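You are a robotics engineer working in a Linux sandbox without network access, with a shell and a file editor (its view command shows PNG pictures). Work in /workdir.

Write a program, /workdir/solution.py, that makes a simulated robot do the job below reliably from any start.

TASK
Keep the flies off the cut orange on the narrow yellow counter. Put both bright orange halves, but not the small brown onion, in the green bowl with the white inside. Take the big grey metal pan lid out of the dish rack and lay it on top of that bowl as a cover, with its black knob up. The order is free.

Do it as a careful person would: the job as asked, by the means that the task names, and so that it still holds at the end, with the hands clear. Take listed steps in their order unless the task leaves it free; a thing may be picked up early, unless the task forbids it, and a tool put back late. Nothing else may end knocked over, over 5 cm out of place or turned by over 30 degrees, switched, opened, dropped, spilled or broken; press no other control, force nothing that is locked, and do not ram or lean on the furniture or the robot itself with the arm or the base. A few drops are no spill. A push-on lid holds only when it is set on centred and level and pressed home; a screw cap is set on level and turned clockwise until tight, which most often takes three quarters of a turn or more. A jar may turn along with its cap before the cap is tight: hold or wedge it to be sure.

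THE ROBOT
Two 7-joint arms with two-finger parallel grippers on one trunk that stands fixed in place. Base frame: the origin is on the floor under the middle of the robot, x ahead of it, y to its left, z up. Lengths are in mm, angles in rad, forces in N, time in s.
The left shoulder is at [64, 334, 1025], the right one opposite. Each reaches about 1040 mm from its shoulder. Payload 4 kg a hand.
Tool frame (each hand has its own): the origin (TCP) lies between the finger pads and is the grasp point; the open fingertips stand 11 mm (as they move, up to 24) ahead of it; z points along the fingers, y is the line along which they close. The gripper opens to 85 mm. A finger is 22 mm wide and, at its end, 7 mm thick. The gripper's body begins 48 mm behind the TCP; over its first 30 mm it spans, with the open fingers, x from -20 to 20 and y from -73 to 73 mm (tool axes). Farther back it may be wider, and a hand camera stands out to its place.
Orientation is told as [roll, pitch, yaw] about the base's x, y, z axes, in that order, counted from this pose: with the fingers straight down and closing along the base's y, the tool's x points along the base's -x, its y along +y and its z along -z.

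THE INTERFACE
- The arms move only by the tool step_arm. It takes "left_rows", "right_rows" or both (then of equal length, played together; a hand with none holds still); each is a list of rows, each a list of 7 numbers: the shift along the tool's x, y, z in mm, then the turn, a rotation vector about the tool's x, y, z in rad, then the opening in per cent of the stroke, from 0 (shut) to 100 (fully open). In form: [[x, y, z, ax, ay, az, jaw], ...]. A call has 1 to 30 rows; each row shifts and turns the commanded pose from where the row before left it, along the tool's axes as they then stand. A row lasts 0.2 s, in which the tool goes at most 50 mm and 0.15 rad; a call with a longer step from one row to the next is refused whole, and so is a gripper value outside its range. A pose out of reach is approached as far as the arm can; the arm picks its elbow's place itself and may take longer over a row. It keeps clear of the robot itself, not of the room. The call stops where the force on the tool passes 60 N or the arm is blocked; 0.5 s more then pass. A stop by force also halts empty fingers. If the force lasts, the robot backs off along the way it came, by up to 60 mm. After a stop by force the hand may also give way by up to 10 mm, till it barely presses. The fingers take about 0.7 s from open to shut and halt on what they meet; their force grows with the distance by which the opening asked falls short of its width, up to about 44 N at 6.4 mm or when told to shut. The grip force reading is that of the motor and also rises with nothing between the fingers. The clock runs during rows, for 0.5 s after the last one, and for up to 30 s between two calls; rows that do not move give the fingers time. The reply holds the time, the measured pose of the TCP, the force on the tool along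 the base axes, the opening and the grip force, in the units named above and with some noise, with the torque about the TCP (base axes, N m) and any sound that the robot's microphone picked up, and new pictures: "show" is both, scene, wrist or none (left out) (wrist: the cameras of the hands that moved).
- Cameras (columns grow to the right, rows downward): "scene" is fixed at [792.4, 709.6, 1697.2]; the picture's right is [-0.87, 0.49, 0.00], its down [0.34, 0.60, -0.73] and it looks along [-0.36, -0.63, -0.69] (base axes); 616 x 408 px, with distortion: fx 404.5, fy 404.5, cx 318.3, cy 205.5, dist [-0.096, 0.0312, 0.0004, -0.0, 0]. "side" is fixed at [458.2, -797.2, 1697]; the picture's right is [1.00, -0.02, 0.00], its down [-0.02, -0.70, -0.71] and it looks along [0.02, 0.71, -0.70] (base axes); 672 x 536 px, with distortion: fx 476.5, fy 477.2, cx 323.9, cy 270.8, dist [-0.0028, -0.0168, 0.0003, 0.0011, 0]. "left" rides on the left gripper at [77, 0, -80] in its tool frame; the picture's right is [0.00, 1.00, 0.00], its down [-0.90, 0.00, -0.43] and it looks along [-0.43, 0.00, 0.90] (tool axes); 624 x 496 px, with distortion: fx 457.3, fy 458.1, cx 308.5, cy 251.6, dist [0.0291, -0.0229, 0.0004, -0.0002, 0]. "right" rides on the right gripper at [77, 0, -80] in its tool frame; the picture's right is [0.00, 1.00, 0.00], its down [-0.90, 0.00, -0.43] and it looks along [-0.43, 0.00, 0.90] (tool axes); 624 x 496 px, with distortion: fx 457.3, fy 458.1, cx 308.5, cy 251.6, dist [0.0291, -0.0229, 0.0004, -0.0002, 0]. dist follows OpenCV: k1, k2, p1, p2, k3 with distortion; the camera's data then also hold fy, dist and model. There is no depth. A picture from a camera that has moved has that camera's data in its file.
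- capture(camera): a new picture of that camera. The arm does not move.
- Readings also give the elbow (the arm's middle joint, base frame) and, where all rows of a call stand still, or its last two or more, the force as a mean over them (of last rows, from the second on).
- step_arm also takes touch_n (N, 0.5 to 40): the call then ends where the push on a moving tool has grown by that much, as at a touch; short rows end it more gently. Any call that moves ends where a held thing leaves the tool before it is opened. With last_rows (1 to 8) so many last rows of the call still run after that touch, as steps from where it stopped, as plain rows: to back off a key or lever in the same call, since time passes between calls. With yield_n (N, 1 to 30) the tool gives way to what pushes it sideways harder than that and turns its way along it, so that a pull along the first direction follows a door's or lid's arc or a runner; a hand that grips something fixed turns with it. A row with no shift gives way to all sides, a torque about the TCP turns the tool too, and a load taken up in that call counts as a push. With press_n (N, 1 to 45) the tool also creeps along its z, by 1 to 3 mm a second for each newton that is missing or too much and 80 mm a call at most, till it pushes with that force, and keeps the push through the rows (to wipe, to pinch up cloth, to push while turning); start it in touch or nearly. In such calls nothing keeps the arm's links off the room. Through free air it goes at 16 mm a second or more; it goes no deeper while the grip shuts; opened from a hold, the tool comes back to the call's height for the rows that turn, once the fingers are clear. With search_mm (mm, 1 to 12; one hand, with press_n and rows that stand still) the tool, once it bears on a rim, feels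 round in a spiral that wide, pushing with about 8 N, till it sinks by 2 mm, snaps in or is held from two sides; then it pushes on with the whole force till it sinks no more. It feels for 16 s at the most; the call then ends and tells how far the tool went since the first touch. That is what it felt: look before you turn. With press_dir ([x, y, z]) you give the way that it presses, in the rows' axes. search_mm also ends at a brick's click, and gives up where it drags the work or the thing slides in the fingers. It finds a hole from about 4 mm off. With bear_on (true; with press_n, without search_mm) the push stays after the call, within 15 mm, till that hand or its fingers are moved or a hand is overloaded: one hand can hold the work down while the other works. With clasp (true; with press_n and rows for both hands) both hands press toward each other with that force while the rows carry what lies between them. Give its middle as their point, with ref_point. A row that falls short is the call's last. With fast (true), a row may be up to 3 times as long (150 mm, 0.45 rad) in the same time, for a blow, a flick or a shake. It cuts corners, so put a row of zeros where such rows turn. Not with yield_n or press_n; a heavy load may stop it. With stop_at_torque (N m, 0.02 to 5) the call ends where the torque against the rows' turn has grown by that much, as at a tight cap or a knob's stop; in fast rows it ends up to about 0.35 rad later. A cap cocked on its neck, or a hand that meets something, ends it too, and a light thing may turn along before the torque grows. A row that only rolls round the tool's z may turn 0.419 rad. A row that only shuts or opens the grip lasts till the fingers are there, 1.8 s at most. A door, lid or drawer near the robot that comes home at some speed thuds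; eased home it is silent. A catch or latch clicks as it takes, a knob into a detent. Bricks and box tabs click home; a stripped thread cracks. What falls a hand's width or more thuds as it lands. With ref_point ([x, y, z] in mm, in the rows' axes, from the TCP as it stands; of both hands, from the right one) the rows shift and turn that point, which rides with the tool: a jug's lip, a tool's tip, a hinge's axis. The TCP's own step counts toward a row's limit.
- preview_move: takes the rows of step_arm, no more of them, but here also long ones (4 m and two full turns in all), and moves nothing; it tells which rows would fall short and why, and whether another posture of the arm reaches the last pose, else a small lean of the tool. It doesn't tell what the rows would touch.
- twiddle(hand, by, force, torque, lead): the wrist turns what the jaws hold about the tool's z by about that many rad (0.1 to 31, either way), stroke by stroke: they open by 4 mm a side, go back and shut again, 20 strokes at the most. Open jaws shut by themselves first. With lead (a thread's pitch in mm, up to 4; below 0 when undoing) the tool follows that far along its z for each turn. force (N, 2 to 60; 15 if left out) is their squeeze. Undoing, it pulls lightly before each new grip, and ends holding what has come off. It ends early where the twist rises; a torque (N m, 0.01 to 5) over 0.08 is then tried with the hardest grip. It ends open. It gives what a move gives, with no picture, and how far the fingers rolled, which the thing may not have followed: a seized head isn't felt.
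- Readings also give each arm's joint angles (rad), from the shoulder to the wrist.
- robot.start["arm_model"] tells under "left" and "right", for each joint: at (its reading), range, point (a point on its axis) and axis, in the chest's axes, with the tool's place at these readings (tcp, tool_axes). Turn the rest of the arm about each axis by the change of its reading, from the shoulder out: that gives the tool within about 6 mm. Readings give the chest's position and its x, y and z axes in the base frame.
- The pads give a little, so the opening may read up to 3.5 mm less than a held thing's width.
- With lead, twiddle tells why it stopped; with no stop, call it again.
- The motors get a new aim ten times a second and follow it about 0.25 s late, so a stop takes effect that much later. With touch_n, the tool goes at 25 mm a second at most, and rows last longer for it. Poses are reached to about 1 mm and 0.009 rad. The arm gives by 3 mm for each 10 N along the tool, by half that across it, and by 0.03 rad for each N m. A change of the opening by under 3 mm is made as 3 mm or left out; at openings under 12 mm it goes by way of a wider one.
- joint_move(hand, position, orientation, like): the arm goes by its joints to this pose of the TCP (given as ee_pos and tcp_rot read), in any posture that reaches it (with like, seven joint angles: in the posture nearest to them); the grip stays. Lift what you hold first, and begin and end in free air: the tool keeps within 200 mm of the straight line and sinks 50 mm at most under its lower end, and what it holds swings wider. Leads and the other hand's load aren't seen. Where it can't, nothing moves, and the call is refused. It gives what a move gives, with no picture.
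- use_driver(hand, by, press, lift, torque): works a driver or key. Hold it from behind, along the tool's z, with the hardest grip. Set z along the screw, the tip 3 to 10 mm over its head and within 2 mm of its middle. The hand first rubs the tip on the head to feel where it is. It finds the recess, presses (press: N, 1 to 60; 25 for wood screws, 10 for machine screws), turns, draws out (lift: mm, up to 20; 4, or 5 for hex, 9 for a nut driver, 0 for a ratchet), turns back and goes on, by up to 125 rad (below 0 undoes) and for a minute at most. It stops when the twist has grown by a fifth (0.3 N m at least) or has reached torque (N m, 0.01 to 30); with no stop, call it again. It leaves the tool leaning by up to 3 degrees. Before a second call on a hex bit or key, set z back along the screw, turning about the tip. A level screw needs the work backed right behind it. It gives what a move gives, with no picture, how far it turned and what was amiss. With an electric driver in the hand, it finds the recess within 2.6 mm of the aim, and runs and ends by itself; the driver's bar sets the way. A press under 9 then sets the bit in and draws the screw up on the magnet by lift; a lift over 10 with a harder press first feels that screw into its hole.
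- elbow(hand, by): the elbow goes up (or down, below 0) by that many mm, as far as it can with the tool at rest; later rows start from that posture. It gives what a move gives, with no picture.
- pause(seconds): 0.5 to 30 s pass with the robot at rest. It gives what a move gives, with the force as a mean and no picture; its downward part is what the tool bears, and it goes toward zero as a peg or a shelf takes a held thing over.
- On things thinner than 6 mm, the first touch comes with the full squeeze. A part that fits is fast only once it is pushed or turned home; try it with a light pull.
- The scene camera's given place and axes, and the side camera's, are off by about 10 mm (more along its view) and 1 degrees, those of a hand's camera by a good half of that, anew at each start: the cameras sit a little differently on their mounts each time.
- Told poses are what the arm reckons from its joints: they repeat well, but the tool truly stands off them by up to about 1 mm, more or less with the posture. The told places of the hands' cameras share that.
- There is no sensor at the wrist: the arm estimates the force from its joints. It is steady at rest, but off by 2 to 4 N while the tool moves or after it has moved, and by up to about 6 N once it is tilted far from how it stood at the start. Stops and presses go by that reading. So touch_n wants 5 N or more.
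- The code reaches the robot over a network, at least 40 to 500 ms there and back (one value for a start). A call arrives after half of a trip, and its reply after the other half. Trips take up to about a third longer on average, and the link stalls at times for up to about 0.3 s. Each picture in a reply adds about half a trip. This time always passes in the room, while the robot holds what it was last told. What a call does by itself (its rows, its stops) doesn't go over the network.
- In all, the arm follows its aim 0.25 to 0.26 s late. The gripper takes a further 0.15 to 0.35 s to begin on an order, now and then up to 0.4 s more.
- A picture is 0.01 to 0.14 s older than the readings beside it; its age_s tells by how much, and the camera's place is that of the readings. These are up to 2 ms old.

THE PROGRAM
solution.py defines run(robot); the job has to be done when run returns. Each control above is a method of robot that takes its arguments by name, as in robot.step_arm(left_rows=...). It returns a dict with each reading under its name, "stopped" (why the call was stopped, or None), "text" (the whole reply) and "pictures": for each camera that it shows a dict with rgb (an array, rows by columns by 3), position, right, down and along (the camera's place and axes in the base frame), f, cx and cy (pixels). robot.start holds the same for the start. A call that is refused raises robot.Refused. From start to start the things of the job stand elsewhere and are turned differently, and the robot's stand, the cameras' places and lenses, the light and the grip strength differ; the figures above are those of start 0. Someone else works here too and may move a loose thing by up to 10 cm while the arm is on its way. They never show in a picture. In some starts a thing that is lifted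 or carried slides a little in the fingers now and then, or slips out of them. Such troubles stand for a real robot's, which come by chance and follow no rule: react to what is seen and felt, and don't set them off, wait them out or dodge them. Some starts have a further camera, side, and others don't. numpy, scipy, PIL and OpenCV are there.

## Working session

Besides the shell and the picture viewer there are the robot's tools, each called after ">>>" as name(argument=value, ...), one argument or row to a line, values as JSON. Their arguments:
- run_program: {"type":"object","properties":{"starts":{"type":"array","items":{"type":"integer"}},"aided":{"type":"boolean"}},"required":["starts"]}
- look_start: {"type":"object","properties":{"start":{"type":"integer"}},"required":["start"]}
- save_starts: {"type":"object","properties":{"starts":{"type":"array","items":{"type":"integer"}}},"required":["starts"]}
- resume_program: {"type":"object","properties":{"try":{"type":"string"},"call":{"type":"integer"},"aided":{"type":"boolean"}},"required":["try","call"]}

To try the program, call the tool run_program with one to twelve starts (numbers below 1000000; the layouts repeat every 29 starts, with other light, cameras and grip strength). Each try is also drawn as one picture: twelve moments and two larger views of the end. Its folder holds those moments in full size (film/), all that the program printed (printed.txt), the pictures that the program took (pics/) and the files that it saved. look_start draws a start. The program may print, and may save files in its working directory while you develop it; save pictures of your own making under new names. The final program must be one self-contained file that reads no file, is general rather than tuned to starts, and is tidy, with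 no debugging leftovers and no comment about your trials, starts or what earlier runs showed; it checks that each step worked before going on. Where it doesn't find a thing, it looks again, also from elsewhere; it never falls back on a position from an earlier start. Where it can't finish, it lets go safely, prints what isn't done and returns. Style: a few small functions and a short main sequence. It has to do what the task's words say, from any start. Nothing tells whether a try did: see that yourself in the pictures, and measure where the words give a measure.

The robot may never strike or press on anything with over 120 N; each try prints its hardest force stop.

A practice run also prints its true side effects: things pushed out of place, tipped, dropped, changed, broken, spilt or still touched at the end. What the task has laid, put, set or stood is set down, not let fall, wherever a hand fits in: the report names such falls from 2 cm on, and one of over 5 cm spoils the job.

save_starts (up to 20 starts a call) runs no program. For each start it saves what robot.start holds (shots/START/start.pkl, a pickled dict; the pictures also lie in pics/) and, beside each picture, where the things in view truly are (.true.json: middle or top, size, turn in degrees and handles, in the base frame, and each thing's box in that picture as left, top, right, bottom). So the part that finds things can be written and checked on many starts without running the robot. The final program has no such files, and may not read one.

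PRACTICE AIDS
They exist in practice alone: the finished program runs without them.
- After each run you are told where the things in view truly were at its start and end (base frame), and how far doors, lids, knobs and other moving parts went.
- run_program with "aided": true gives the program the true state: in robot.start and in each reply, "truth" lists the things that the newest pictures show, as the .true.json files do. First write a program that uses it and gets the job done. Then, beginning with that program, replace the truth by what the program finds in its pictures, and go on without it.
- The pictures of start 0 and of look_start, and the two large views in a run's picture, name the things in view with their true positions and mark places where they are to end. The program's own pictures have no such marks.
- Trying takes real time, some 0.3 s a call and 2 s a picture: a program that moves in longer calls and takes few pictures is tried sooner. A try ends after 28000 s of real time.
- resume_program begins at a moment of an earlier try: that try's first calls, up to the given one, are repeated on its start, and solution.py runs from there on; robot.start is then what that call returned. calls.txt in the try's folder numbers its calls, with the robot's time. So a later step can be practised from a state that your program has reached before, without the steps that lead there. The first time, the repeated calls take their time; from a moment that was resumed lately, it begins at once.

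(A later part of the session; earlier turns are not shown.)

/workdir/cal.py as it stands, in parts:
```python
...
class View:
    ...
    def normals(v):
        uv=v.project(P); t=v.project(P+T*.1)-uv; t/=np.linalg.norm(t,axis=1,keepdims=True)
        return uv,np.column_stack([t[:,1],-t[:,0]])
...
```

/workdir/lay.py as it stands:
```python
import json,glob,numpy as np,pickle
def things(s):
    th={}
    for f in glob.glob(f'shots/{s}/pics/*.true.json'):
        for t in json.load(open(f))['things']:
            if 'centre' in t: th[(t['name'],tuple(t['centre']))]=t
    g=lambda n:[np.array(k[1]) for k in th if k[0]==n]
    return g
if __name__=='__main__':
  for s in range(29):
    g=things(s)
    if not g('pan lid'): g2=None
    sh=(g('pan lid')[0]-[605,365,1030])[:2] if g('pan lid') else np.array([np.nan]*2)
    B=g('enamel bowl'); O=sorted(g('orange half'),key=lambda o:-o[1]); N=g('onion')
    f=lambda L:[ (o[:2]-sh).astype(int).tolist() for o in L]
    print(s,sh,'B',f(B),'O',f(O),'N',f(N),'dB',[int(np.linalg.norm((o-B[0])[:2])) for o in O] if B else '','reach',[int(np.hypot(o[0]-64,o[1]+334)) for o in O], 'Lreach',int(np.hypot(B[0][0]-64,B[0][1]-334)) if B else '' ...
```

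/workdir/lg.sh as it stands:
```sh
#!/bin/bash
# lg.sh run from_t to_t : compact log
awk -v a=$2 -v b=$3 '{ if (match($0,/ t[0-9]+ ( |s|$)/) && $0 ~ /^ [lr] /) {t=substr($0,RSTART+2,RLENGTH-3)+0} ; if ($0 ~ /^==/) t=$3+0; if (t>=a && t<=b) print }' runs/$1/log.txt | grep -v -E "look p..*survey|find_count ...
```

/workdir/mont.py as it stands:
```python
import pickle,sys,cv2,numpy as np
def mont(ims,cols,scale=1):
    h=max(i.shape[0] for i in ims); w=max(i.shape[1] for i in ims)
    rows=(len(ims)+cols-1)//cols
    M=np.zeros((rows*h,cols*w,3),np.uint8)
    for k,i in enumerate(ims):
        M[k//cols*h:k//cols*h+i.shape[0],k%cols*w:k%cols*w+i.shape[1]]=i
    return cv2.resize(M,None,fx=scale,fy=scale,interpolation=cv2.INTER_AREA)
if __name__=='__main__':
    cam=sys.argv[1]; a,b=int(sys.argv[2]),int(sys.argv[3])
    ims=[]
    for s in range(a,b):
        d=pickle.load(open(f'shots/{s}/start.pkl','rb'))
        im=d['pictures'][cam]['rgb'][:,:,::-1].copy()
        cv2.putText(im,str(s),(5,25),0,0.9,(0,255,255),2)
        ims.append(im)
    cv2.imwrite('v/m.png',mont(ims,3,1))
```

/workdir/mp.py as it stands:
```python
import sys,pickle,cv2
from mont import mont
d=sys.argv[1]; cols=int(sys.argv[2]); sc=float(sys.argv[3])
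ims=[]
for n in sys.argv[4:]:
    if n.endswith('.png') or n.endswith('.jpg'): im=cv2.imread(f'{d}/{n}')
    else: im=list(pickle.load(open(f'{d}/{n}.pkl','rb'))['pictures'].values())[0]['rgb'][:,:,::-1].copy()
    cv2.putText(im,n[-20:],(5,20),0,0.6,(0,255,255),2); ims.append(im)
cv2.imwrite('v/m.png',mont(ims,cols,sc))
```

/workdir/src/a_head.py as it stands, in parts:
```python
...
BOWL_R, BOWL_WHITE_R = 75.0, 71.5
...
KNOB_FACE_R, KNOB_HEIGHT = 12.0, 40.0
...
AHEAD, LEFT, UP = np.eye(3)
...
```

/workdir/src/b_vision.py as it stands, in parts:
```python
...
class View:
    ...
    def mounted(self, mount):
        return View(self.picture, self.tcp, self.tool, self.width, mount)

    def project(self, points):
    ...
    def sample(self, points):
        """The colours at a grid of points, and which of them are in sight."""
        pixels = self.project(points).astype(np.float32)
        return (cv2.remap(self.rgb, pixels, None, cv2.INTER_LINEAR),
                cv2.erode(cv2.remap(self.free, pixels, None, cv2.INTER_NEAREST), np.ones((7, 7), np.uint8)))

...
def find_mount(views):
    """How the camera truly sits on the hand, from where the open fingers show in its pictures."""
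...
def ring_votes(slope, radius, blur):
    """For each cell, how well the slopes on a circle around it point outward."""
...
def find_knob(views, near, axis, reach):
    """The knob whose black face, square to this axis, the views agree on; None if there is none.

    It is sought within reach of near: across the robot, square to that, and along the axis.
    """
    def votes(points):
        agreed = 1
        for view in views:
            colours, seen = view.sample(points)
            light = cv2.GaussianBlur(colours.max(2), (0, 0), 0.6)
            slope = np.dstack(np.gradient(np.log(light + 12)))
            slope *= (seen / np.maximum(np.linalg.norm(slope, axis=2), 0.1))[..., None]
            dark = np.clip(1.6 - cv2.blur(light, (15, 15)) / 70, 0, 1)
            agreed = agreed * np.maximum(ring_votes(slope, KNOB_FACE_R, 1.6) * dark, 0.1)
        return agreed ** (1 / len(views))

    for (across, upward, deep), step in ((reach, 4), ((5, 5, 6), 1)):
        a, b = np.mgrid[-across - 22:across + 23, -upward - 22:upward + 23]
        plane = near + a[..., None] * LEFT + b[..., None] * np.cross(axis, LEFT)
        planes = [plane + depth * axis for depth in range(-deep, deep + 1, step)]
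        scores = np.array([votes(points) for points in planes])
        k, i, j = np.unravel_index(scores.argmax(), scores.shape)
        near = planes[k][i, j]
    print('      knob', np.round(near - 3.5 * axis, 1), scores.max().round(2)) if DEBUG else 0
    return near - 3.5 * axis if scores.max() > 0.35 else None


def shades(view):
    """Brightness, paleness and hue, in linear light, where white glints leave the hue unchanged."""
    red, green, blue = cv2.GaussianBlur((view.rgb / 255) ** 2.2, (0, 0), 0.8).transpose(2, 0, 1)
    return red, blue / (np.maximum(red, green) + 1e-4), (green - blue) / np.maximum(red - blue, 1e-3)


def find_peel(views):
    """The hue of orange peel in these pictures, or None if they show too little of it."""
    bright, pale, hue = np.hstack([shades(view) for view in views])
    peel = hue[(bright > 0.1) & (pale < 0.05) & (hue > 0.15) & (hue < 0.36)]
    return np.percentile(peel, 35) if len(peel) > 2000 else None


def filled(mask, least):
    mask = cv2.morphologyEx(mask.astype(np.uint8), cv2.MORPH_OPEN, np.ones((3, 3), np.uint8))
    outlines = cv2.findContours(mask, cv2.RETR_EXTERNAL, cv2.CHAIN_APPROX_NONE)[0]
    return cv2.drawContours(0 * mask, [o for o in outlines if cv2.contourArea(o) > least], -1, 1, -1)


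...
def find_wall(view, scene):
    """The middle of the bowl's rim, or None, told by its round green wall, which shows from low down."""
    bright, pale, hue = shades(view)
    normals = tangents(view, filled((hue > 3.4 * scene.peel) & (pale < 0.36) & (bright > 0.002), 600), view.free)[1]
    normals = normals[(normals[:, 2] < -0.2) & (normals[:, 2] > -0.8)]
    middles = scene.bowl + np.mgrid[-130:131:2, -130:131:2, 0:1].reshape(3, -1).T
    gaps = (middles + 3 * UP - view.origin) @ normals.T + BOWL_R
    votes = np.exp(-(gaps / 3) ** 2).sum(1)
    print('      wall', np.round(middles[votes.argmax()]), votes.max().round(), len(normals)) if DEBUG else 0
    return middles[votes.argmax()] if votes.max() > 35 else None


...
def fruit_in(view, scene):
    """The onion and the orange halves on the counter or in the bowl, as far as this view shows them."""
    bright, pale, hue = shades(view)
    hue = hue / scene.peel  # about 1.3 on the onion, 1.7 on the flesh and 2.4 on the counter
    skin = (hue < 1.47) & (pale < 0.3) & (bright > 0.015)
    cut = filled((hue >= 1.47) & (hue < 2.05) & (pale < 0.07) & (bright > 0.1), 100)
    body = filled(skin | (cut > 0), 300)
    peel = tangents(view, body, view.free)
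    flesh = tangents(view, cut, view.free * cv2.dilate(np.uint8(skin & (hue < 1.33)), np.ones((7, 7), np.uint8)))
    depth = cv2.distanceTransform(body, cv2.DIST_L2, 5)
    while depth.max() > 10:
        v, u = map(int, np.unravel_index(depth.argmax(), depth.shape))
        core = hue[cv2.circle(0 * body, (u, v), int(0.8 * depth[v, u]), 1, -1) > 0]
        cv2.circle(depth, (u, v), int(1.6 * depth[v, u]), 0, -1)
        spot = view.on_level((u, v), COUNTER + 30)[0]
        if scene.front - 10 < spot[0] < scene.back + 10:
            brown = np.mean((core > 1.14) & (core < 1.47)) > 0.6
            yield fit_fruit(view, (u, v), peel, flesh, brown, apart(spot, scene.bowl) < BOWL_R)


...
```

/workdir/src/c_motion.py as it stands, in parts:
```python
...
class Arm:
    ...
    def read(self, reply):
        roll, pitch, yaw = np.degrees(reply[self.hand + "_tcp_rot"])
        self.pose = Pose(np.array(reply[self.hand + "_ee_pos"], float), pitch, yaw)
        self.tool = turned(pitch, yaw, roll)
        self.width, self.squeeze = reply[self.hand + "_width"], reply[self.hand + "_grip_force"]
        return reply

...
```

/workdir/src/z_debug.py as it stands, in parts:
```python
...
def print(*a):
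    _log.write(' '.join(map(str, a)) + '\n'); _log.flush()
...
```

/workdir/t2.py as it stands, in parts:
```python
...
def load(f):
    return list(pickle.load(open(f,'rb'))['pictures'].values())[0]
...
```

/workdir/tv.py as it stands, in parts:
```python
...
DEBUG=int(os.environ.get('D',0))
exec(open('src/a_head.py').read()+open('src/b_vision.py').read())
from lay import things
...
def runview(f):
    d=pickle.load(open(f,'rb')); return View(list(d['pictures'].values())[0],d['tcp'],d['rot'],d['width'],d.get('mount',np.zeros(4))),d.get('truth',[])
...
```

```bash
cd /workdir && cat > ll.sh <<'E'
#!/bin/bash
# ll.sh run marker : log from the last marker on
awk -v m="== $2" 'index($0,m)==1{n=NR} {a[NR]=$0} END{for(i=n;i<=NR;i++)print a[i]}' runs/$1/log.txt | grep -v -E "look p|find_mount|^  File|^    [a-z_]|^Traceback|\^\^" | sed -E 's/onio \[[^]]*\] t0 \| //; s/, /,/g; s/stopped in row/row/; s/\((right|left) hand\): //; s/ q\[[^]]*\]//; s/(oran|enam|pan) +//g; s/^ +T /  T /' | cut -c1-${3:-125}
E
chmod +x ll.sh; for s in 6 7 22; do echo S$s; ./ll.sh 017_start$s take_lid | tail -n +8; done
```

```text
S6
      knob [ 586.6  517.  1024.8] 0.77
 l  5  [554,518,1064] p-40 y0 w50.4/50 g0.0 F[-1,0,-2] t254 
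 l  8t [578,517,1036] p-40 y-0 w50.4/50 g0.0 F[-2,-1,-2] t256 
 l  3  [577,516,1036] p-40 y-0 w27.5/0 g40.3 F[-1,-2,-2] t258 
  T [563,26,925] t0 | [549,49,924] t177 | [582,-7,927] t134 | [605,516,1030] t105
 l  5  [572,517,1057] p-40 y0 w27.5/0 g40.5 F[-1,-1,-6] t260 
  T [563,26,925] t0 | [549,49,924] t177 | [582,-7,927] t134 | [600,517,1044] t82
 l  7  [536,516,1186] p-40 y-0 w27.5/0 g40.6 F[0,-3,-6] t262 
  T [563,26,925] t0 | [549,49,924] t177 | [582,-7,927] t134 | [556,516,1161] t23
 l 33  [520,360,1158] p60 y-150 w27.5/0 g41.0 F[-1,0,-5] t270 
  T [563,26,925] t0 | [549,49,924] t177 | [582,-7,927] t134 | [541,374,1136] t47
== lay_lid 270.0
 l 14  [550,28,1114] p60 y174 w27.5/0 g40.9 F[-1,-1,-7] t274 
  T [563,26,925] t0 | [549,49,924] t177 | [582,-7,927] t134 | [575,27,1093] t45
      wall [568.  37. 956.] 84.0 107
 l  5  [551,29,1053] p60 y174 w27.5/0 g41.0 F[-1,0,-4] t275 
  T [553,25,934] t15 | [538,46,929] t164 | [567,-11,939] t124 | [573,28,1030] t32
      wall [556.  51. 956.] 65.0 87
<run_path>.Trouble: the bowl is no longer where it was seen

END 275.4
S7
      knob [ 682.4  415.  1038. ] 0.86
 l  5  [651,415,1076] p-40 y-0 w50.4/50 g0.1 F[-2,0,1] t298 
  T [578,-172,925] t0 | [555,-157,925] t170 | [608,-194,927] t135 | [673,430,1035] t97
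 l  7t [661,415,1065] p-40 y-0 w50.4/50 g0.2 F[-2,0,0] t300 row 5 the force on the tool changed by as much as was asked; the 
  T [578,-172,925] t0 | [555,-157,925] t170 | [608,-194,927] t135 | [681,429,1037] t92
<run_path>.Trouble: the fingers met something on the way to the knob

END 300.2
S22
      knob [ 584.6  364.  1024.2] 0.79
 l  5  [552,364,1062] p-40 y0 w50.4/50 g0.0 F[-3,3,-4] t258 
 l  7t [575,364,1037] p-40 y0 w50.4/50 g0.0 F[-2,1,-2] t260 
 l  3  [575,364,1037] p-40 y0 w27.5/0 g42.1 F[-2,1,-2] t262 
  T [535,-137,925] t0 | [527,-116,921] t178 | [557,-172,930] t126 | [599,365,1030] t105
 l  4  [570,363,1056] p-40 y0 w27.5/0 g42.0 F[-1,3,-5] t263 
  T [535,-137,925] t0 | [527,-116,921] t178 | [557,-172,930] t126 | [595,364,1042] t81
 l  7  [534,364,1186] p-40 y-0 w27.5/0 g41.5 F[-2,4,-6] t265 
  T [535,-137,925] t0 | [527,-116,921] t178 | [557,-172,930] t126 | [557,365,1166] t54
 l 36  [516,210,1157] p60 y-169 w27.5/0 g41.7 F[-2,2,-6] t274 
  T [535,-137,925] t0 | [527,-116,921] t178 | [557,-172,930] t126 | [539,216,1138] t44
== lay_lid 273.7
 l 14  [523,-134,1113] p60 y160 w27.5/0 g41.7 F[-1,2,-6] t277 
  T [535,-137,925] t0 | [527,-116,921] t178 | [557,-172,930] t126 | [545,-140,1093] t44
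  T [535,-137,925] t0 | [527,-116,921] t178 | [557,-172,930] t126 | [546,-140,1092] t44
      wall [ 541. -131.  956.] 83.0 112
 l  4  [523,-134,1054] p60 y159 w27.5/0 g41.9 F[-2,2,-4] t279 
  T [526,-136,934] t14 | [509,-118,924] t176 | [519,-174,942] t106 | [544,-140,1033] t34
  T [527,-135,933] t13 | [511,-114,925] t175 | [511,-170,939] t106 | [544,-140,1033] t33
      wall [ 533. -109.  956.] 73.0 113
<run_path>.Trouble: the bowl is no longer where it was seen

END 278.8
```

```bash
cd /workdir && sed -n '/^KNOB_AXIS/,/^def lay_lid/p' runs/015_start6/solution.py | head -42; for r in 015_start6 015_start26 015_start28 017_start15 017_start26 017_start28; do echo $r; ./ll.sh $r take_lid | grep -A7 -E "^ l +[0-9]+t .*p-40" | grep -v "w50.4.*row" | sed -E 's/  T .*\| /  T /' | tr '\n' ' ' | sed -E 's/ +/ /g; s/ t[0-9]{2,3} +l / l /g' | cut -c1-420; echo; done
```

```text
KNOB_AXIS = np.array([-np.cos(np.radians(15)), 0.0, -np.sin(np.radians(15))])
KNOB_IN_HAND = np.array([0.0, 0.0, 15.5])
RACK_VIEWS = [Pose(np.array([470.0, y, 1085.0]), -40, -8) for y in (370.0, 440.0, 510.0)]


def knob_pose(knob, pitch, yaw):
    return Pose(knob - turned(pitch, yaw) @ KNOB_IN_HAND, pitch, yaw)


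def take_lid(arm):
    """Takes the lid by its knob and lifts it clear of the rack."""
    arm.home()
    views = arm.look_from(RACK_VIEWS)
    knob = find_knob(views, np.array([610.0, 430.0, 1030.0]), KNOB_AXIS, (200, 70, 80))
    if knob is None:
        raise Trouble("the lid's knob was not found")
    views = arm.look_from([Pose(knob + [-70, y, 30], -40, -5) for y in (45, -30)])
    knob = find_knob(views, knob, KNOB_AXIS, (20, 20, 24))
    if knob is None:
        raise Trouble("the lid's knob was not found again")
    grip = knob_pose(knob, -40, 0)
    arm.jaws = 50
    arm.move(backed(grip, 70), backed(grip, 35), step=20)
    if arm.feel_to(grip) > 6:
        raise Trouble("the fingers met something on the way to the knob")
    arm.set_jaws(0)
    if not 24 < arm.width < 31:
        raise Trouble("the fingers missed the knob")
    arm.lane = knob[0] - 70
    arm.move(shifted(grip, [-5, 0, 20]), step=5)
    arm.move(shifted(grip, [-40, 0, 150]), step=20)


def lay_lid(left, right, scene):
015_start6
 l 7t [594,517,1030] p-40 y0 w50.4/50 g0.1 F[-2,0,-3] t40 T [610,515,1030] l 3 [593,518,1030] p-40 y0 w27.5/0 g40.3 F[-2,1,-3] t42 T [613,517,1027] l 5 [589,518,1051] p-40 y0 w27.5/0 g41.0 F[1,0,-6] t44 T [608,518,1047] l 7 [555,518,1180] p-40 y-0 w27.5/0 g40.8 F[1,0,-7] t46 T [575,518,1176] t103 

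015_start26
 l 8t [595,367,1030] p-40 y0 w50.4/50 g0.0 F[0,0,-2] t54 T [611,365,1030] l 3 [594,367,1030] p-40 y0 w27.7/0 g34.8 F[-1,0,0] t57 T [613,367,1027] l 5 [590,367,1050] p-40 y-1 w27.7/0 g34.5 F[1,1,-5] t58 T [609,367,1046] l 7 [555,369,1180] p-40 y1 w27.7/0 g35.0 F[2,-1,-4] t60 T [574,369,1177] t108 

015_start28
 l 7t [643,468,1030] p-40 y-0 w50.4/50 g0.1 F[1,1,1] t50 T [660,465,1030] l 3 [643,468,1031] p-40 y0 w27.6/0 g27.8 F[1,1,2] t52 T [661,468,1030] l 5 [639,468,1051] p-40 y0 w27.6/0 g27.7 F[2,1,-2] t54 T [657,468,1050] l 7 [603,468,1181] p-40 y-0 w27.6/0 g28.4 F[1,3,-2] t56 T [621,468,1180] t105 

017_start15
 l 7t [629,415,1038] p-40 y0 w50.3/50 g0.2 F[0,0,0] l 3 [629,415,1038] p-40 y0 w27.5/0 g29.1 F[0,0,1] l 5 [624,415,1056] p-40 y-0 w27.5/0 g29.6 F[0,0,-2] t284 T [650,415,1042] l 7 [589,415,1188] p-40 y0 w27.5/0 g30.1 F[0,1,-3] t286 T [608,415,1162] l 35 [572,261,1157] p60 y-162 w27.5/0 g30.8 F[-1,1,-3] t294 T [596,269,1138] t51 

017_start26
 l 7t [576,367,1036] p-40 y0 w50.4/50 g0.1 F[1,1,0] l 3 [576,366,1036] p-40 y0 w27.7/0 g34.9 F[1,0,0] t230 T [605,366,1030] l 5 [572,365,1056] p-40 y0 w27.7/0 g34.8 F[3,0,-5] t231 T [601,366,1043] l 7 [536,366,1186] p-40 y-0 w27.7/0 g34.9 F[2,-1,-3] t233 T [560,366,1163] l 36 [519,213,1157] p60 y-169 w27.7/0 g34.9 F[0,0,-3] t242 

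017_start28
 l 8t [630,465,1036] p-40 y0 w50.4/50 g0.0 F[1,2,2] l 3 [630,465,1036] p-40 y0 w27.6/0 g27.8 F[1,2,1] l 5 [624,465,1056] p-40 y-0 w27.6/0 g27.7 F[2,1,-2] t272 T [650,465,1044] l 7 [589,465,1186] p-40 y0 w27.6/0 g27.6 F[1,2,-2] t274 T [605,465,1161] l 34 [572,309,1157] p60 y-157 w27.6/0 g28.5 F[3,2,-2] t283 T [593,319,1138] t47 
```

```bash
cd /workdir && ./ll.sh 017_start7 take_lid | head -10; echo; ./ll.sh 017_start26 lay_lid; ./ll.sh 017_start15 lay_lid
```

```text
== take_lid 280.4
 l  7  [450,385,1099] p-40 y-8 w85.2/85 g0.0 F[-1,0,1] t284 
 l  2  [450,441,1100] p-40 y-8 w85.2/85 g0.1 F[1,1,-1] t286 
 l  2  [450,494,1101] p-40 y-8 w85.2/85 g0.0 F[-2,0,0] t288 
      knob [ 677.8  416.  1037.8] 0.68
 l  4  [608,460,1066] p-40 y-5 w85.2/85 g0.1 F[-1,0,0] t294 
 l  2  [607,386,1068] p-40 y-5 w85.2/85 g0.1 F[-1,0,0] t296 
      knob [ 682.4  415.  1038. ] 0.86
 l  5  [651,415,1076] p-40 y-0 w50.4/50 g0.1 F[-2,0,1] t298 
  T [578,-172,925] t0 | [555,-157,925] t170 | [608,-194,927] t135 | [673,430,1035] t97

== lay_lid 242.2
 l 23  [567,-346,1114] p60 y152 w27.7/0 g35.2 F[1,-1,-4] t247 
  T [582,-355,925] t0 | [560,-333,933] t179 | [594,-380,926] t140 | [589,-357,1093] t51
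  T [582,-355,925] t0 | [560,-333,933] t179 | [594,-380,926] t140 | [589,-357,1092] t51
      wall [ 582. -350.  956.] 109.0 122
 l  5  [565,-346,1054] p60 y152 w27.7/0 g35.0 F[0,-1,-3] t249 
  T [586,-356,925] t0 | [577,-334,922] t166 | [600,-393,933] t116 | [583,-355,1029] t28
  T [586,-356,925] t0 | [578,-333,922] t166 | [602,-389,932] t117 | [583,-355,1028] t28
      wall [ 586. -352.  956.] 104.0 115
 l  3  [567,-345,1029] p60 y152 w27.7/0 g34.8 F[0,-1,-2] t251 
  T [586,-356,925] t0 | [573,-335,921] t177 | [606,-391,930] t126 | [583,-353,1002] t17
 l  8t [568,-346,1006] p61 y153 w28.1/0 g34.9 F[0,0,1] t254 row 8 the force on the tool changed by as much as was asked; the 
  T [586,-356,925] t0 | [567,-329,934] t176 | [604,-383,923] t154 | [580,-352,979] t0
      wall [ 586. -350.  956.] 34.0 41
<run_path>.Trouble: the bowl is no longer where it was seen

END 253.6
== lay_lid 294.2
 l 15  [617,-100,1113] p60 y167 w27.5/0 g29.6 F[-1,2,-4] t298 
  T [629,-103,925] t0 | [612,-87,921] t178 | [657,-132,929] t127 | [639,-105,1091] t36
  T [629,-103,925] t0 | [612,-87,921] t178 | [657,-132,929] t127 | [639,-105,1090] t36
      wall [635. -95. 956.] 85.0 117
 l  4  [617,-99,1054] p60 y167 w27.5/0 g29.6 F[-2,1,-4] t300 
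  T [629,-103,925] t0 | [612,-87,921] t178 | [657,-132,929] t127 | [638,-104,1031] t30
  T [629,-103,925] t0 | [612,-87,921] t178 | [657,-132,929] t127 | [638,-103,1031] t30
      wall [633. -97. 956.] 72.0 104
 l  3  [618,-100,1030] p60 y167 w27.5/0 g29.7 F[-1,0,-4] t302 
  T [629,-103,925] t0 | [612,-87,921] t178 | [657,-132,929] t127 | [636,-104,1006] t17
 l  8t [618,-100,1003] p61 y167 w27.5/0 g30.2 F[0,0,0] t304 row 8 the force on the tool changed by as much as was asked; the 
  T [629,-103,925] t0 | [606,-81,935] t177 | [653,-126,923] t155 | [632,-103,978] t0
      wall [633. -97. 956.] 52.0 91
rest height -0.6499999999999773
 l  3  [617,-100,1002] p60 y167 w51.7/52 g0.1 F[0,1,-1] t307 
 l  6  [588,-92,1030] p60 y167 w51.7/52 g0.2 F[0,2,-1] t309 
 l  3  [541,-88,1077] p60 y167 w85.3/85 g0.0 F[0,1,0] t310 
 l  2  [575,-54,1078] p60 y168 w85.3/85 g0.1 F[-2,1,-2] t311 
 l  2  [559,-122,1078] p60 y167 w85.3/85 g0.1 F[0,1,-2] t312 
      knob [ 633.6 -101.5  993.5] 0.55
      wall [635. -95. 956.] 56.0 88
knob [ 633.55915306 -101.54568704  993.5       ] wall [634.55915306 -94.54568704 956.        ]
END 312.2
```

```bash
cd /workdir && grep -n -E "pan |^==" runs/017_start7/log.txt | sed -E 's/T .*\| pan/pan/' | awk '{k=$0; sub(/^[0-9]+:/,"",k); if(k!=p) print; p=k}' | head -30; python3 - <<'E'
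import pickle,glob
for r in ('017_start22','017_start7'):
  last={}
  for f in sorted(glob.glob(f'runs/{r}/p*.pkl')):
    for t in pickle.load(open(f,'rb'))['truth']:
        if t['name'] in('salad bowl','pan lid'):
            k=(t['centre'],t['tilt'])
            if last.get(t['name'])!=k: print(f,t['name'],k); last[t['name']]=k
E
ls runs/017_start7/*left.pkl runs/017_start22/*left.pkl
```

```text
2:     pan  [655, 415, 1030] t105
13:== turn_over 40.6
20:     pan  [655, 415, 1030] t105
33:== recover 68.7
38:== recover 73.3
43:== recover 77.1
48:== recover 81.0
56:     pan  [655, 415, 1030] t105
61:== put_in_bowl 91.7
65:     pan  [655, 415, 1030] t105
95:== turn_over 127.9
103:     pan  [655, 415, 1030] t105
123:== turn_over 181.6
126:     pan  [655, 415, 1030] t105
152:== put_in_bowl 229.7
156:     pan  [655, 415, 1030] t105
185:== watch 266.8
187:== take_lid 280.4
202:     pan  [673, 430, 1035] t97
204:     pan  [681, 429, 1037] t92
runs/017_start22/p01_survey.pkl pan lid ([605.0, 365.0, 1030.0], 105)
runs/017_start22/p01_survey.pkl salad bowl ([705.0, 145.0, 1002.0], 0)
runs/017_start22/p07_survey.pkl pan lid ([599.0, 366.0, 1030.0], 105)
runs/017_start22/p07_survey.pkl salad bowl ([731.0, 181.0, 1026.0], 42)
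runs/017_start22/p41_lay_lid.pkl pan lid ([546.0, -140.0, 1092.0], 44)
runs/017_start22/p42_lay_lid.pkl pan lid ([544.0, -140.0, 1033.0], 33)
runs/017_start7/p01_survey.pkl pan lid ([655.0, 415.0, 1030.0], 105)
runs/017_start7/p01_survey.pkl salad bowl ([755.0, 195.0, 1002.0], 0)
runs/017_start22/p36_take_lid_left.pkl
runs/017_start22/p37_take_lid_left.pkl
runs/017_start22/p38_take_lid_left.pkl
runs/017_start22/p39_take_lid_left.pkl
runs/017_start22/p40_take_lid_left.pkl
runs/017_start7/p26_take_lid_left.pkl
runs/017_start7/p27_take_lid_left.pkl
runs/017_start7/p28_take_lid_left.pkl
runs/017_start7/p29_take_lid_left.pkl
runs/017_start7/p30_take_lid_left.pkl
```

View /workdir/runs/017_start22/film.png

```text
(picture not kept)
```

```bash
cd /workdir && awk '/== turn_over/{c++} c==1' runs/017_start22/log.txt | grep -v -E "look p|  T " | sed -E 's/, /,/g' | cut -c1-150 | head -22; echo; sed -n 13,56p runs/017_start7/log.txt | grep -v -E "look p|  T " | sed -E 's/, /,/g' | cut -c1-150; sed -n 185,188p runs/017_start7/log.txt | cut -c1-150
```

```text
== turn_over 35.1
Trying again: no pose with room for the hand is in reach
== recover 35.1
 r  3  [491,-599,1160] p-4 y-55 w85.3/85 g0.1 F[0,0,0] q[-0.5,0.4,0.0,0.9,0.0,1.7,2.7] t38 
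 r  4  [439,-597,1191] p-4 y-55 w85.3/85 g0.2 F[0,1,-1] q[-0.6,0.3,0.0,1.0,0.0,1.8,2.8] t39 
 r  2  [491,-600,1160] p-4 y-55 w85.3/85 g0.0 F[0,0,0] q[-0.6,0.4,-0.0,0.9,0.0,1.7,2.7] t40 
 r  6  [511,-370,1170] p-0 y-28 w85.3/85 g0.0 F[1,0,0] q[-0.2,0.4,-0.2,1.0,0.1,1.8,2.7] t42 
 r  6  [505,-131,1171] p0 y0 w85.3/85 g0.0 F[0,0,0] q[0.2,0.5,-0.3,0.9,0.2,1.8,2.6] t45 
   find_bowl [ 536.  -140.6]
   find_counter [464. 683.]
   find_fruit h [527,-692,914] t0 s1.18 | h [631,-699,914] t0 s1.16 | o [564,-803,921] t0 s1.15 | h [682,124,914] t0 s0.72

== turn_over 40.6
   best_pose [ 665. -456.  916.] p-42 y300 clear 22
 r 10  [644,-421,961] p-42 y-60 w85.2/85 g0.1 F[-1,-1,-1] q[0.4,0.6,0.3,1.6,0.7,0.8,1.5] t46 
   find_fruit h [668,-461,914] t0 s1.08
 r 13t [667,-456,916] p-42 y-60 w85.2/85 g0.1 F[-1,-1,-1] q[0.3,0.7,0.3,1.6,0.8,0.7,1.4] t50 
 r  3  [666,-456,916] p-42 y-60 w68.0/64 g14.3 F[0,-2,1] q[0.3,0.7,0.3,1.6,0.8,0.7,1.4] t52 
   best_pose [ 631. -452.  933.] p65 y255 clear 36
 r 18  [632,-453,952] p65 y-105 w68.0/64 g14.9 F[2,3,-1] q[-0.8,1.1,-0.4,1.0,-0.7,1.5,2.1] t57 
 r  4t [632,-452,932] p65 y-105 w68.0/64 g15.0 F[2,1,0] q[-0.8,1.1,-0.4,1.1,-0.7,1.5,2.1] t60 
 r  3  [632,-452,933] p65 y-105 w85.2/85 g0.0 F[2,2,0] q[-0.8,1.1,-0.4,1.1,-0.7,1.5,2.1] t61 
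 r  6  [623,-484,958] p65 y-105 w85.2/85 g0.1 F[2,2,0] q[-0.9,1.1,-0.4,1.0,-0.7,1.6,2.1] t64 
 r  3  [594,-504,1002] p65 y-105 w85.2/85 g0.1 F[2,3,0] q[-0.9,1.0,-0.4,1.0,-0.7,1.7,2.0] t66 
 r 12  [545,-548,1076] p33 y-82 w85.2/85 g0.1 F[0,1,2] q[-0.8,0.9,-0.6,0.5,-0.0,2.0,2.0] t69 
Trying again: the right hand fell short
== recover 68.7
 r  3  [544,-550,1075] p33 y-82 w85.2/85 g0.0 F[1,0,0] q[-0.8,0.9,-0.6,0.5,-0.0,2.0,2.0] t71 
 r  4  [545,-553,1076] p33 y-82 w85.2/85 g0.1 F[1,1,1] q[-0.8,0.9,-0.6,0.5,-0.0,2.0,2.0] t72 
 r  7  [542,-556,1081] p30 y-80 w85.2/85 g0.1 F[1,2,0] q[-0.8,0.9,-0.5,0.5,-0.0,2.0,2.1] t73 
Trying again: the right hand fell short
== recover 73.3
 r  3  [542,-556,1081] p30 y-80 w85.2/85 g0.1 F[1,1,0] q[-0.8,0.9,-0.6,0.5,-0.0,2.0,2.1] t75 
 r  4  [542,-559,1081] p31 y-80 w85.2/85 g0.1 F[2,1,0] q[-0.8,0.9,-0.5,0.5,-0.0,2.1,2.1] t76 
 r  6  [538,-562,1087] p28 y-79 w85.2/85 g0.1 F[0,0,0] q[-0.8,0.9,-0.5,0.5,-0.0,2.1,2.1] t77 
Trying again: the right hand fell short
== recover 77.1
 r  3  [538,-562,1087] p28 y-79 w85.2/85 g0.0 F[-1,0,1] q[-0.8,0.9,-0.5,0.5,-0.0,2.1,2.1] t79 
 r  4  [538,-565,1087] p28 y-79 w85.2/85 g0.0 F[0,0,0] q[-0.8,0.9,-0.5,0.5,-0.0,2.0,2.1] t80 
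 r  6  [534,-569,1095] p25 y-77 w85.2/85 g0.0 F[1,0,0] q[-0.7,0.8,-0.4,0.5,-0.1,2.0,2.2] t81 
Trying again: the right hand fell short
== recover 81.0
 r  3  [534,-569,1095] p24 y-77 w85.2/85 g0.1 F[1,0,0] q[-0.7,0.8,-0.4,0.5,-0.1,2.0,2.2] t82 
 r  4  [534,-570,1094] p25 y-77 w85.2/85 g0.2 F[0,1,0] q[-0.8,0.9,-0.5,0.5,0.0,2.0,2.2] t84 
 r  5  [491,-600,1159] p-4 y-55 w85.2/85 g0.1 F[-1,-1,-1] q[-0.7,0.5,-0.4,0.9,0.2,1.7,2.6] t86 
 r  6  [510,-370,1171] p-0 y-28 w85.2/85 g0.0 F[-1,-1,0] q[-0.4,0.4,-0.5,1.0,0.2,1.8,2.6] t89 
 r  6  [505,-130,1171] p0 y0 w85.2/85 g0.1 F[0,-1,-1] q[0.1,0.5,-0.7,0.9,0.3,1.8,2.5] t92 
== watch 266.8
 r 50  [473,-351,995] p-42 y61 w85.2/85 g0.0 F[1,1,0] q[-0.2,0.3,0.5,2.0,-0.9,1.2,-0.9] t280 
== take_lid 280.4
 l  7  [450,385,1099] p-40 y-8 w85.2/85 g0.0 F[-1,0,1] q[-0.2,-0.2,0.2,2.1,-0.4,0.7,-2.4] t284 
```

```bash
cd /workdir && python3 - <<'E'
import pickle,glob
for f in sorted(glob.glob('runs/017_start7/p*left.pkl')):
    d=pickle.load(open(f,'rb')); print(f[-22:],d['mount'].round(2),[(t['centre'],t['tilt'],t.get('handles')) for t in d['truth'] if t['name']=='pan lid'])
E
grep -E "find_mount|find_fruit" runs/017_start7/log.txt | grep mount; head -12 runs/017_start22/log.txt | grep -E "find_fruit|mount"; ls runs/017_start22 | head -12 | tr '\n' ' '; python3 mp.py runs 3 0.65 017_start7/p26_take_lid_left 017_start7/p27_take_lid_left 017_start7/p28_take_lid_left 017_start7/p29_take_lid_left 017_start7/p30_take_lid_left 017_start22/p01_survey
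```

```text
/p26_take_lid_left.pkl [0. 0. 0. 0.] [([655.0, 415.0, 1030.0], 105, [[638.0, 415.0, 1025.0]])]
/p27_take_lid_left.pkl [0. 0. 0. 0.] [([655.0, 415.0, 1030.0], 105, [[638.0, 415.0, 1025.0]])]
/p28_take_lid_left.pkl [0. 0. 0. 0.] [([655.0, 415.0, 1030.0], 105, [[638.0, 415.0, 1025.0]])]
/p29_take_lid_left.pkl [  1.26   2.61 -12.7   -0.03] [([655.0, 415.0, 1030.0], 105, [[638.0, 415.0, 1025.0]])]
/p30_take_lid_left.pkl [  1.26   2.61 -12.7   -0.03] [([655.0, 415.0, 1030.0], 105, [[638.0, 415.0, 1025.0]])]
   find_mount [-7.700e+00  2.104e+00 -5.261e+00  7.000e-03]
   find_mount [  1.263   2.608 -12.695  -0.03 ]
   find_mount [ 0.263 -1.823 -4.843 -0.   ]
   find_fruit h [527, -693, 914] t0 s1.18 | h [632, -699, 914] t0 s1.16 | o [564, -804, 921] t0 s1.15 | h [704, 97, 914] t0 s0.44
calls.txt film film.png log.txt p01_survey.pkl p02_survey.pkl p03_survey.pkl p04_survey.pkl p05_survey.pkl p06_survey.pkl p07_survey.pkl p08_survey.pkl 
```

View /workdir/v/m.png

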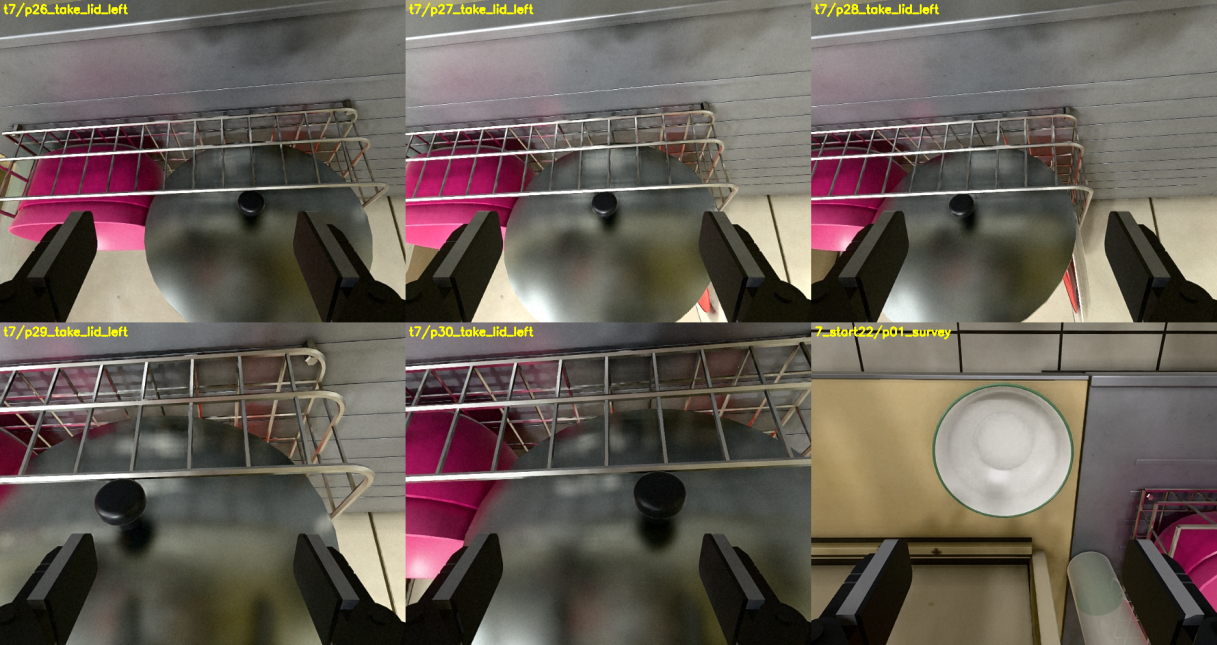

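```bash
cd /workdir && cat > t12.py <<'E'
from tv import *
AX=np.array([-np.cos(np.radians(15)), 0.0, -np.sin(np.radians(15))])
def votes(views,points,floor):
    agreed = 1
    for view in views:
        colours, seen = view.sample(points)
        light = cv2.GaussianBlur(colours.max(2), (0, 0), 0.6)
        slope = np.dstack(np.gradient(np.log(light + 12)))
        slope *= (seen / np.maximum(np.linalg.norm(slope, axis=2), floor))[..., None]
        dark = np.clip(1.6 - cv2.blur(light, (15, 15)) / 70, 0, 1)
        agreed = agreed * np.maximum(ring_votes(slope, KNOB_FACE_R, 1.6) * dark, 0.1)
    return agreed ** (1 / len(views))
for d in sorted(glob.glob('runs/01[67]_*')):
    fs=sorted(glob.glob(d+'/p*take_lid_left.pkl'))
    if len(fs)<5: continue
    R=[runview(f) for f in fs]; m=pickle.load(open(fs[-1],'rb'))['mount']
    K=np.array([t for t in R[0][1] if t['name']=='pan lid'][0]['handles'][0])
    out=d[5:]
    for vs in (R[:3],R[3:5]):
      vs=[r[0].mounted(m) for r in vs]
      for floor in (0.1,0.25):
        a,b=np.mgrid[-35:36,-35:36]; pl=K+a[...,None]*LEFT+b[...,None]*np.cross(AX,LEFT)
        ds=np.arange(-60,61,3); sc=np.array([votes(vs,pl+k*AX,floor).max() for k in ds])
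        out+=f" | {sc[ds<-25].max():.2f} {sc[abs(ds)<15].max():.2f} {sc[ds>25].max():.2f}"
    print(out)
E
python3 t12.py
```

```text
016_start0 | 0.69 0.77 0.39 | 0.38 0.68 0.32 | 0.55 0.80 0.32 | 0.32 0.70 0.27
016_start28 | 0.68 0.72 0.40 | 0.37 0.63 0.33 | 0.73 0.75 0.33 | 0.44 0.66 0.27
017_start15 | 0.74 0.80 0.42 | 0.38 0.70 0.34 | 0.74 0.79 0.32 | 0.44 0.70 0.26
017_start22 | 0.66 0.75 0.35 | 0.34 0.68 0.29 | 0.60 0.78 0.28 | 0.33 0.69 0.24
017_start26 | 0.70 0.72 0.34 | 0.37 0.67 0.30 | 0.62 0.79 0.33 | 0.35 0.69 0.27
017_start28 | 0.66 0.73 0.37 | 0.35 0.64 0.31 | 0.75 0.75 0.32 | 0.46 0.66 0.26
017_start6 | 0.51 0.82 0.38 | 0.30 0.70 0.31 | 0.73 0.78 0.33 | 0.41 0.68 0.27
017_start7 | 0.68 0.64 0.37 | 0.35 0.56 0.29 | 0.86 0.63 0.25 | 0.56 0.54 0.23
```

```bash
cd /workdir && python3 - <<'E'
p='src/b_vision.py'; s=open(p).read()
s=s.replace("slope *= (seen / np.maximum(np.linalg.norm(slope, axis=2), 0.1))[..., None]","slope *= (seen / np.maximum(np.linalg.norm(slope, axis=2), 0.25))[..., None]")
s=s.replace("if scores.max() > 0.35 else None","if scores.max() > 0.38 else None")
s=s.replace('''It is sought within reach of near: across the robot, square to that, and along the axis.
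''','''It is sought within reach of near: across the robot, square to that, and along the axis.
    Only sharp edges count in full, since the lid shows a blurred mirror image of its knob.
''')
s=s.replace("skin = (hue < 1.47) & (pale < 0.3)","skin = (hue > 0.5) & (hue < 1.47) & (pale < 0.3)")
s=s.replace("+ 3 * UP - view.origin) @ normals.T + BOWL_R\n","+ 3 * UP - view.origin) @ normals.T + BOWL_R - 2\n")
open(p,'w').write(s)
E
cat > t12.py <<'E'
from tv import *
AX=np.array([-np.cos(np.radians(15)), 0.0, -np.sin(np.radians(15))])
for d in sorted(sum([glob.glob(f'runs/{a}_*') for a in sys.argv[1:]],[])):
    fs=sorted(glob.glob(d+'/p*take_lid_left.pkl'))
    if len(fs)<5: continue
    R=[runview(f) for f in fs]; m=pickle.load(open(fs[-1],'rb'))['mount']
    K=np.array([t for t in R[0][1] if t['name']=='pan lid'][0]['handles'][0])
    out=d[5:]
    for mm in (m,find_mount([r[0] for r in R[:5]]),np.zeros(4)):
        vs=[r[0].mounted(mm) for r in R]
        k=find_knob(vs[:3],np.array([610.0, 430.0, 1030.0]),AX,(200,70,80))
        k2=find_knob(vs[3:5],K if k is None else k,AX,(20,20,24))
        out+=f" | {mm.round(2)[:3].round().astype(int)} {mm[3]:.3f} {None if k is None else (k-K).round().astype(int)} {None if k2 is None else (k2-K).round().astype(int)}"
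    print(out.replace('  ',' '))
E
OMP_NUM_THREADS=1 python3 t12.py 016 017; OMP_NUM_THREADS=1 python3 tv3.py 017 | sed 's/_survey/s/; s/_start/:/' | cut -c1-110
```

```text
016_start0 | [-1 0 10] -0.008 [-1 0 0] [0 1 0] | [-1 0 10] -0.008 [-1 0 0] [0 1 0] | [0 0 0] 0.000 [-9 2 7] [-8 1 7]
016_start28 | [-8 0 6] -0.001 [ 0 -2 0] [-1 -1 0] | [-8 0 6] -0.001 [ 0 -2 0] [-1 -1 0] | [0 0 0] 0.000 [-10 -1 -1] [-11  0 -1]
017_start15 | [-9 -3 1] 0.001 [0 1 1] [0 0 1] | [-9 -3 2] 0.001 [0 1 1] [0 0 1] | [0 0 0] 0.000 [-7 5 -4] [-7 4 -4]
017_start22 | [-2 5 3] 0.004 [-2 -1 1] [ 0 -2 0] | [-2 5 3] 0.005 [-2 -1 1] [ 0 -2 0] | [0 0 0] 0.000 [-6 -6 2] [-2 -7 1]
017_start26 | [-4 2 5] -0.001 [-2 1 -1] [-2 1 -1] | [-4 2 5] -0.001 [-2 1 -1] [-2 1 -1] | [0 0 0] 0.000 [-8 0 0] [-8 -1 0]
017_start28 | [-8 1 5] -0.001 [ 2 -1 0] [-1 0 0] | [-8 1 5] -0.000 [ 2 -1 0] [-1 0 0] | [0 0 0] 0.000 [-10 -1 -1] [-9 0 -1]
017_start6 | [ -1  6 -10] 0.005 [ 0 1 -1] [-1 1 0] | [ -3  6 -10] -0.026 [-3 0 -1] [0 2 1] | [0 0 0] 0.000 [ 5 -6 -9] [ 4 -5 -8]
017_start7 | [ 1  3 -13] -0.030 [-1 1 1] [1 0 0] | [ 3  3 -13] -0.002 [ 0 0 -1] [ 0 0 -1] | [0 0 0] 0.000 [ 9 -5 -9] [10 -4 -9]
017:15/p04_take ora h t0/0 [ 7 -6  0] 1.03 | inbowl=0
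017:15/p21_take MISSING orange half [646.0, -122.0, 921.0] t179 vis1.00
017:22/p16s ora !!!h t13/164 [-8  1 35] 1.19 | inbowl=1
017:22/p19_take ora !!!h t145/164 [ 1 -4  3] 1.18 | inbowl=1
017:26/p17_take MISSING onion [563.0, -827.0, 921.0] t0 vis1.00
017:26/p24s ora h t146/140 [-5 17  0] 1.18 | inbowl=1
017:26/p24s ora h t173/179 [-7  3  6] 1.19 | inbowl=1
017:6/p04_take MISSING orange half [589.0, -416.0, 914.0] t0 vis1.00
017:6/p08_take ora h t0/0 [  4 -16   0] 1.04 | inbowl=0
017:6/p12_take ora h t0/0 [ 3 -9  0] 1.05 | inbowl=0
017:6/p16_take ora h t0/0 [ 3 -7  0] 0.96 | inbowl=0
11 bad of 204
```

```bash
cd /workdir && cat > t9.py <<'E'
from tv import *
from mont import mont
ims=[]
for a in sys.argv[1:]:
    d,n=a.split(':'); d=glob.glob(f'runs/{d}')[0]
    fs=sorted(glob.glob(d+'/p*.pkl')); m=pickle.load(open(fs[3],'rb'))['mount']
    peel=find_peel([runview(f)[0] for f in fs[:3]])
    v,T=runview(glob.glob(f'{d}/p{n}_*')[0]); v=v.mounted(m)
    bright,pale,hue=shades(v); hue=hue/peel
    skin = (hue > 0.5) & (hue < 1.47) & (pale < 0.3) & (bright > 0.015)
    cut = filled((hue >= 1.47) & (hue < 2.05) & (pale < 0.07) & (bright > 0.1), 100)
    H=[t for t in T if t['name']=='orange half']
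    t=min(H,key=lambda t:np.linalg.norm(v.project(np.array(t['centre'],float))-v.middle))
    u,w=v.project(np.array(t['centre'],float)).astype(int); R=110
    im=v.rgb[:,:,::-1].astype(np.uint8); hm=cv2.applyColorMap(np.clip(hue*85,0,255).astype(np.uint8),cv2.COLORMAP_JET)
    mk=im//3; mk[skin]=(0,0,255); mk[cut>0]=(0,255,255)
    c=[cv2.getRectSubPix(x,(2*R,2*R),(float(u),float(w))) for x in (im,hm,mk)]
    cv2.putText(c[0],a[-10:],(2,14),0,0.5,(255,255,0),1); ims.append(np.vstack(c))
    core=cv2.circle(np.zeros(hue.shape,np.uint8),(int(u),int(w)),15,1,-1)>0
    print(a,round(peel,3),t['tilt'],'hue',np.percentile(hue[core],[10,50,90]).round(2),'pale',np.percentile(pale[core],[10,50,90]).round(3),'br',np.median(bright[core]).round(2))
cv2.imwrite('v/m.png',np.hstack(ims))
E
python3 t9.py 017_start22:16 017_start22:19 017_start15:21 017_start26:24 017_start6:04 017_start6:08; ./lg.sh 017_start22 125 170 | grep -E "^==|find_fruit|Trying|best"
```

```text
017_start22:16 0.236 164 hue [1.69 1.71 1.73] pale [0.107 0.121 0.138] br 0.99
017_start22:19 0.236 164 hue [1.67 1.69 1.71] pale [0.124 0.14  0.159] br 0.86
017_start15:21 0.281 0 hue [0.98 1.   1.02] pale [0.001 0.004 0.017] br 0.52
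017_start26:24 0.247 140 hue [1.55 1.59 1.63] pale [0.001 0.004 0.007] br 0.82
017_start6:04 0.25 0 hue [0.93 0.96 0.99] pale [0.004 0.041 0.191] br 0.87
017_start6:08 0.25 0 hue [0.85 0.9  0.97] pale [0.    0.002 0.031] br 0.3
   find_fruit h [540,-149,957] t13 s1.19 | h [632,-699,914] t0 s1.16 | o [564,-804,921] t0 s1.15
   find_fruit h [549,-154,925] t145 s1.18
Trying again: the fingers closed on nothing
== recover 136.1
   find_fruit h [547,-159,924] t163 s1.19 | h [631,-699,914] t0 s1.16 | o [564,-804,921] t0 s1.15
== turn_over 147.1
   best_pose [ 629. -694.  916.] p-42 y290 clear 4
   find_fruit o [561,-807,921] t0 s0.71 | h [582,-618,914] t0 s0.57
Trying again: the half is no longer where it was seen
== recover 151.2
   find_fruit h [547,-158,925] t162 s1.19 | h [582,-618,914] t0 s1.18 | o [563,-804,921] t0 s1.15
== turn_over 161.7
   best_pose [ 580. -613.  916.] p-42 y290 clear 54
   find_fruit h [581,-616,914] t0 s1.08 | o [557,-808,921] t0 s0.67
```

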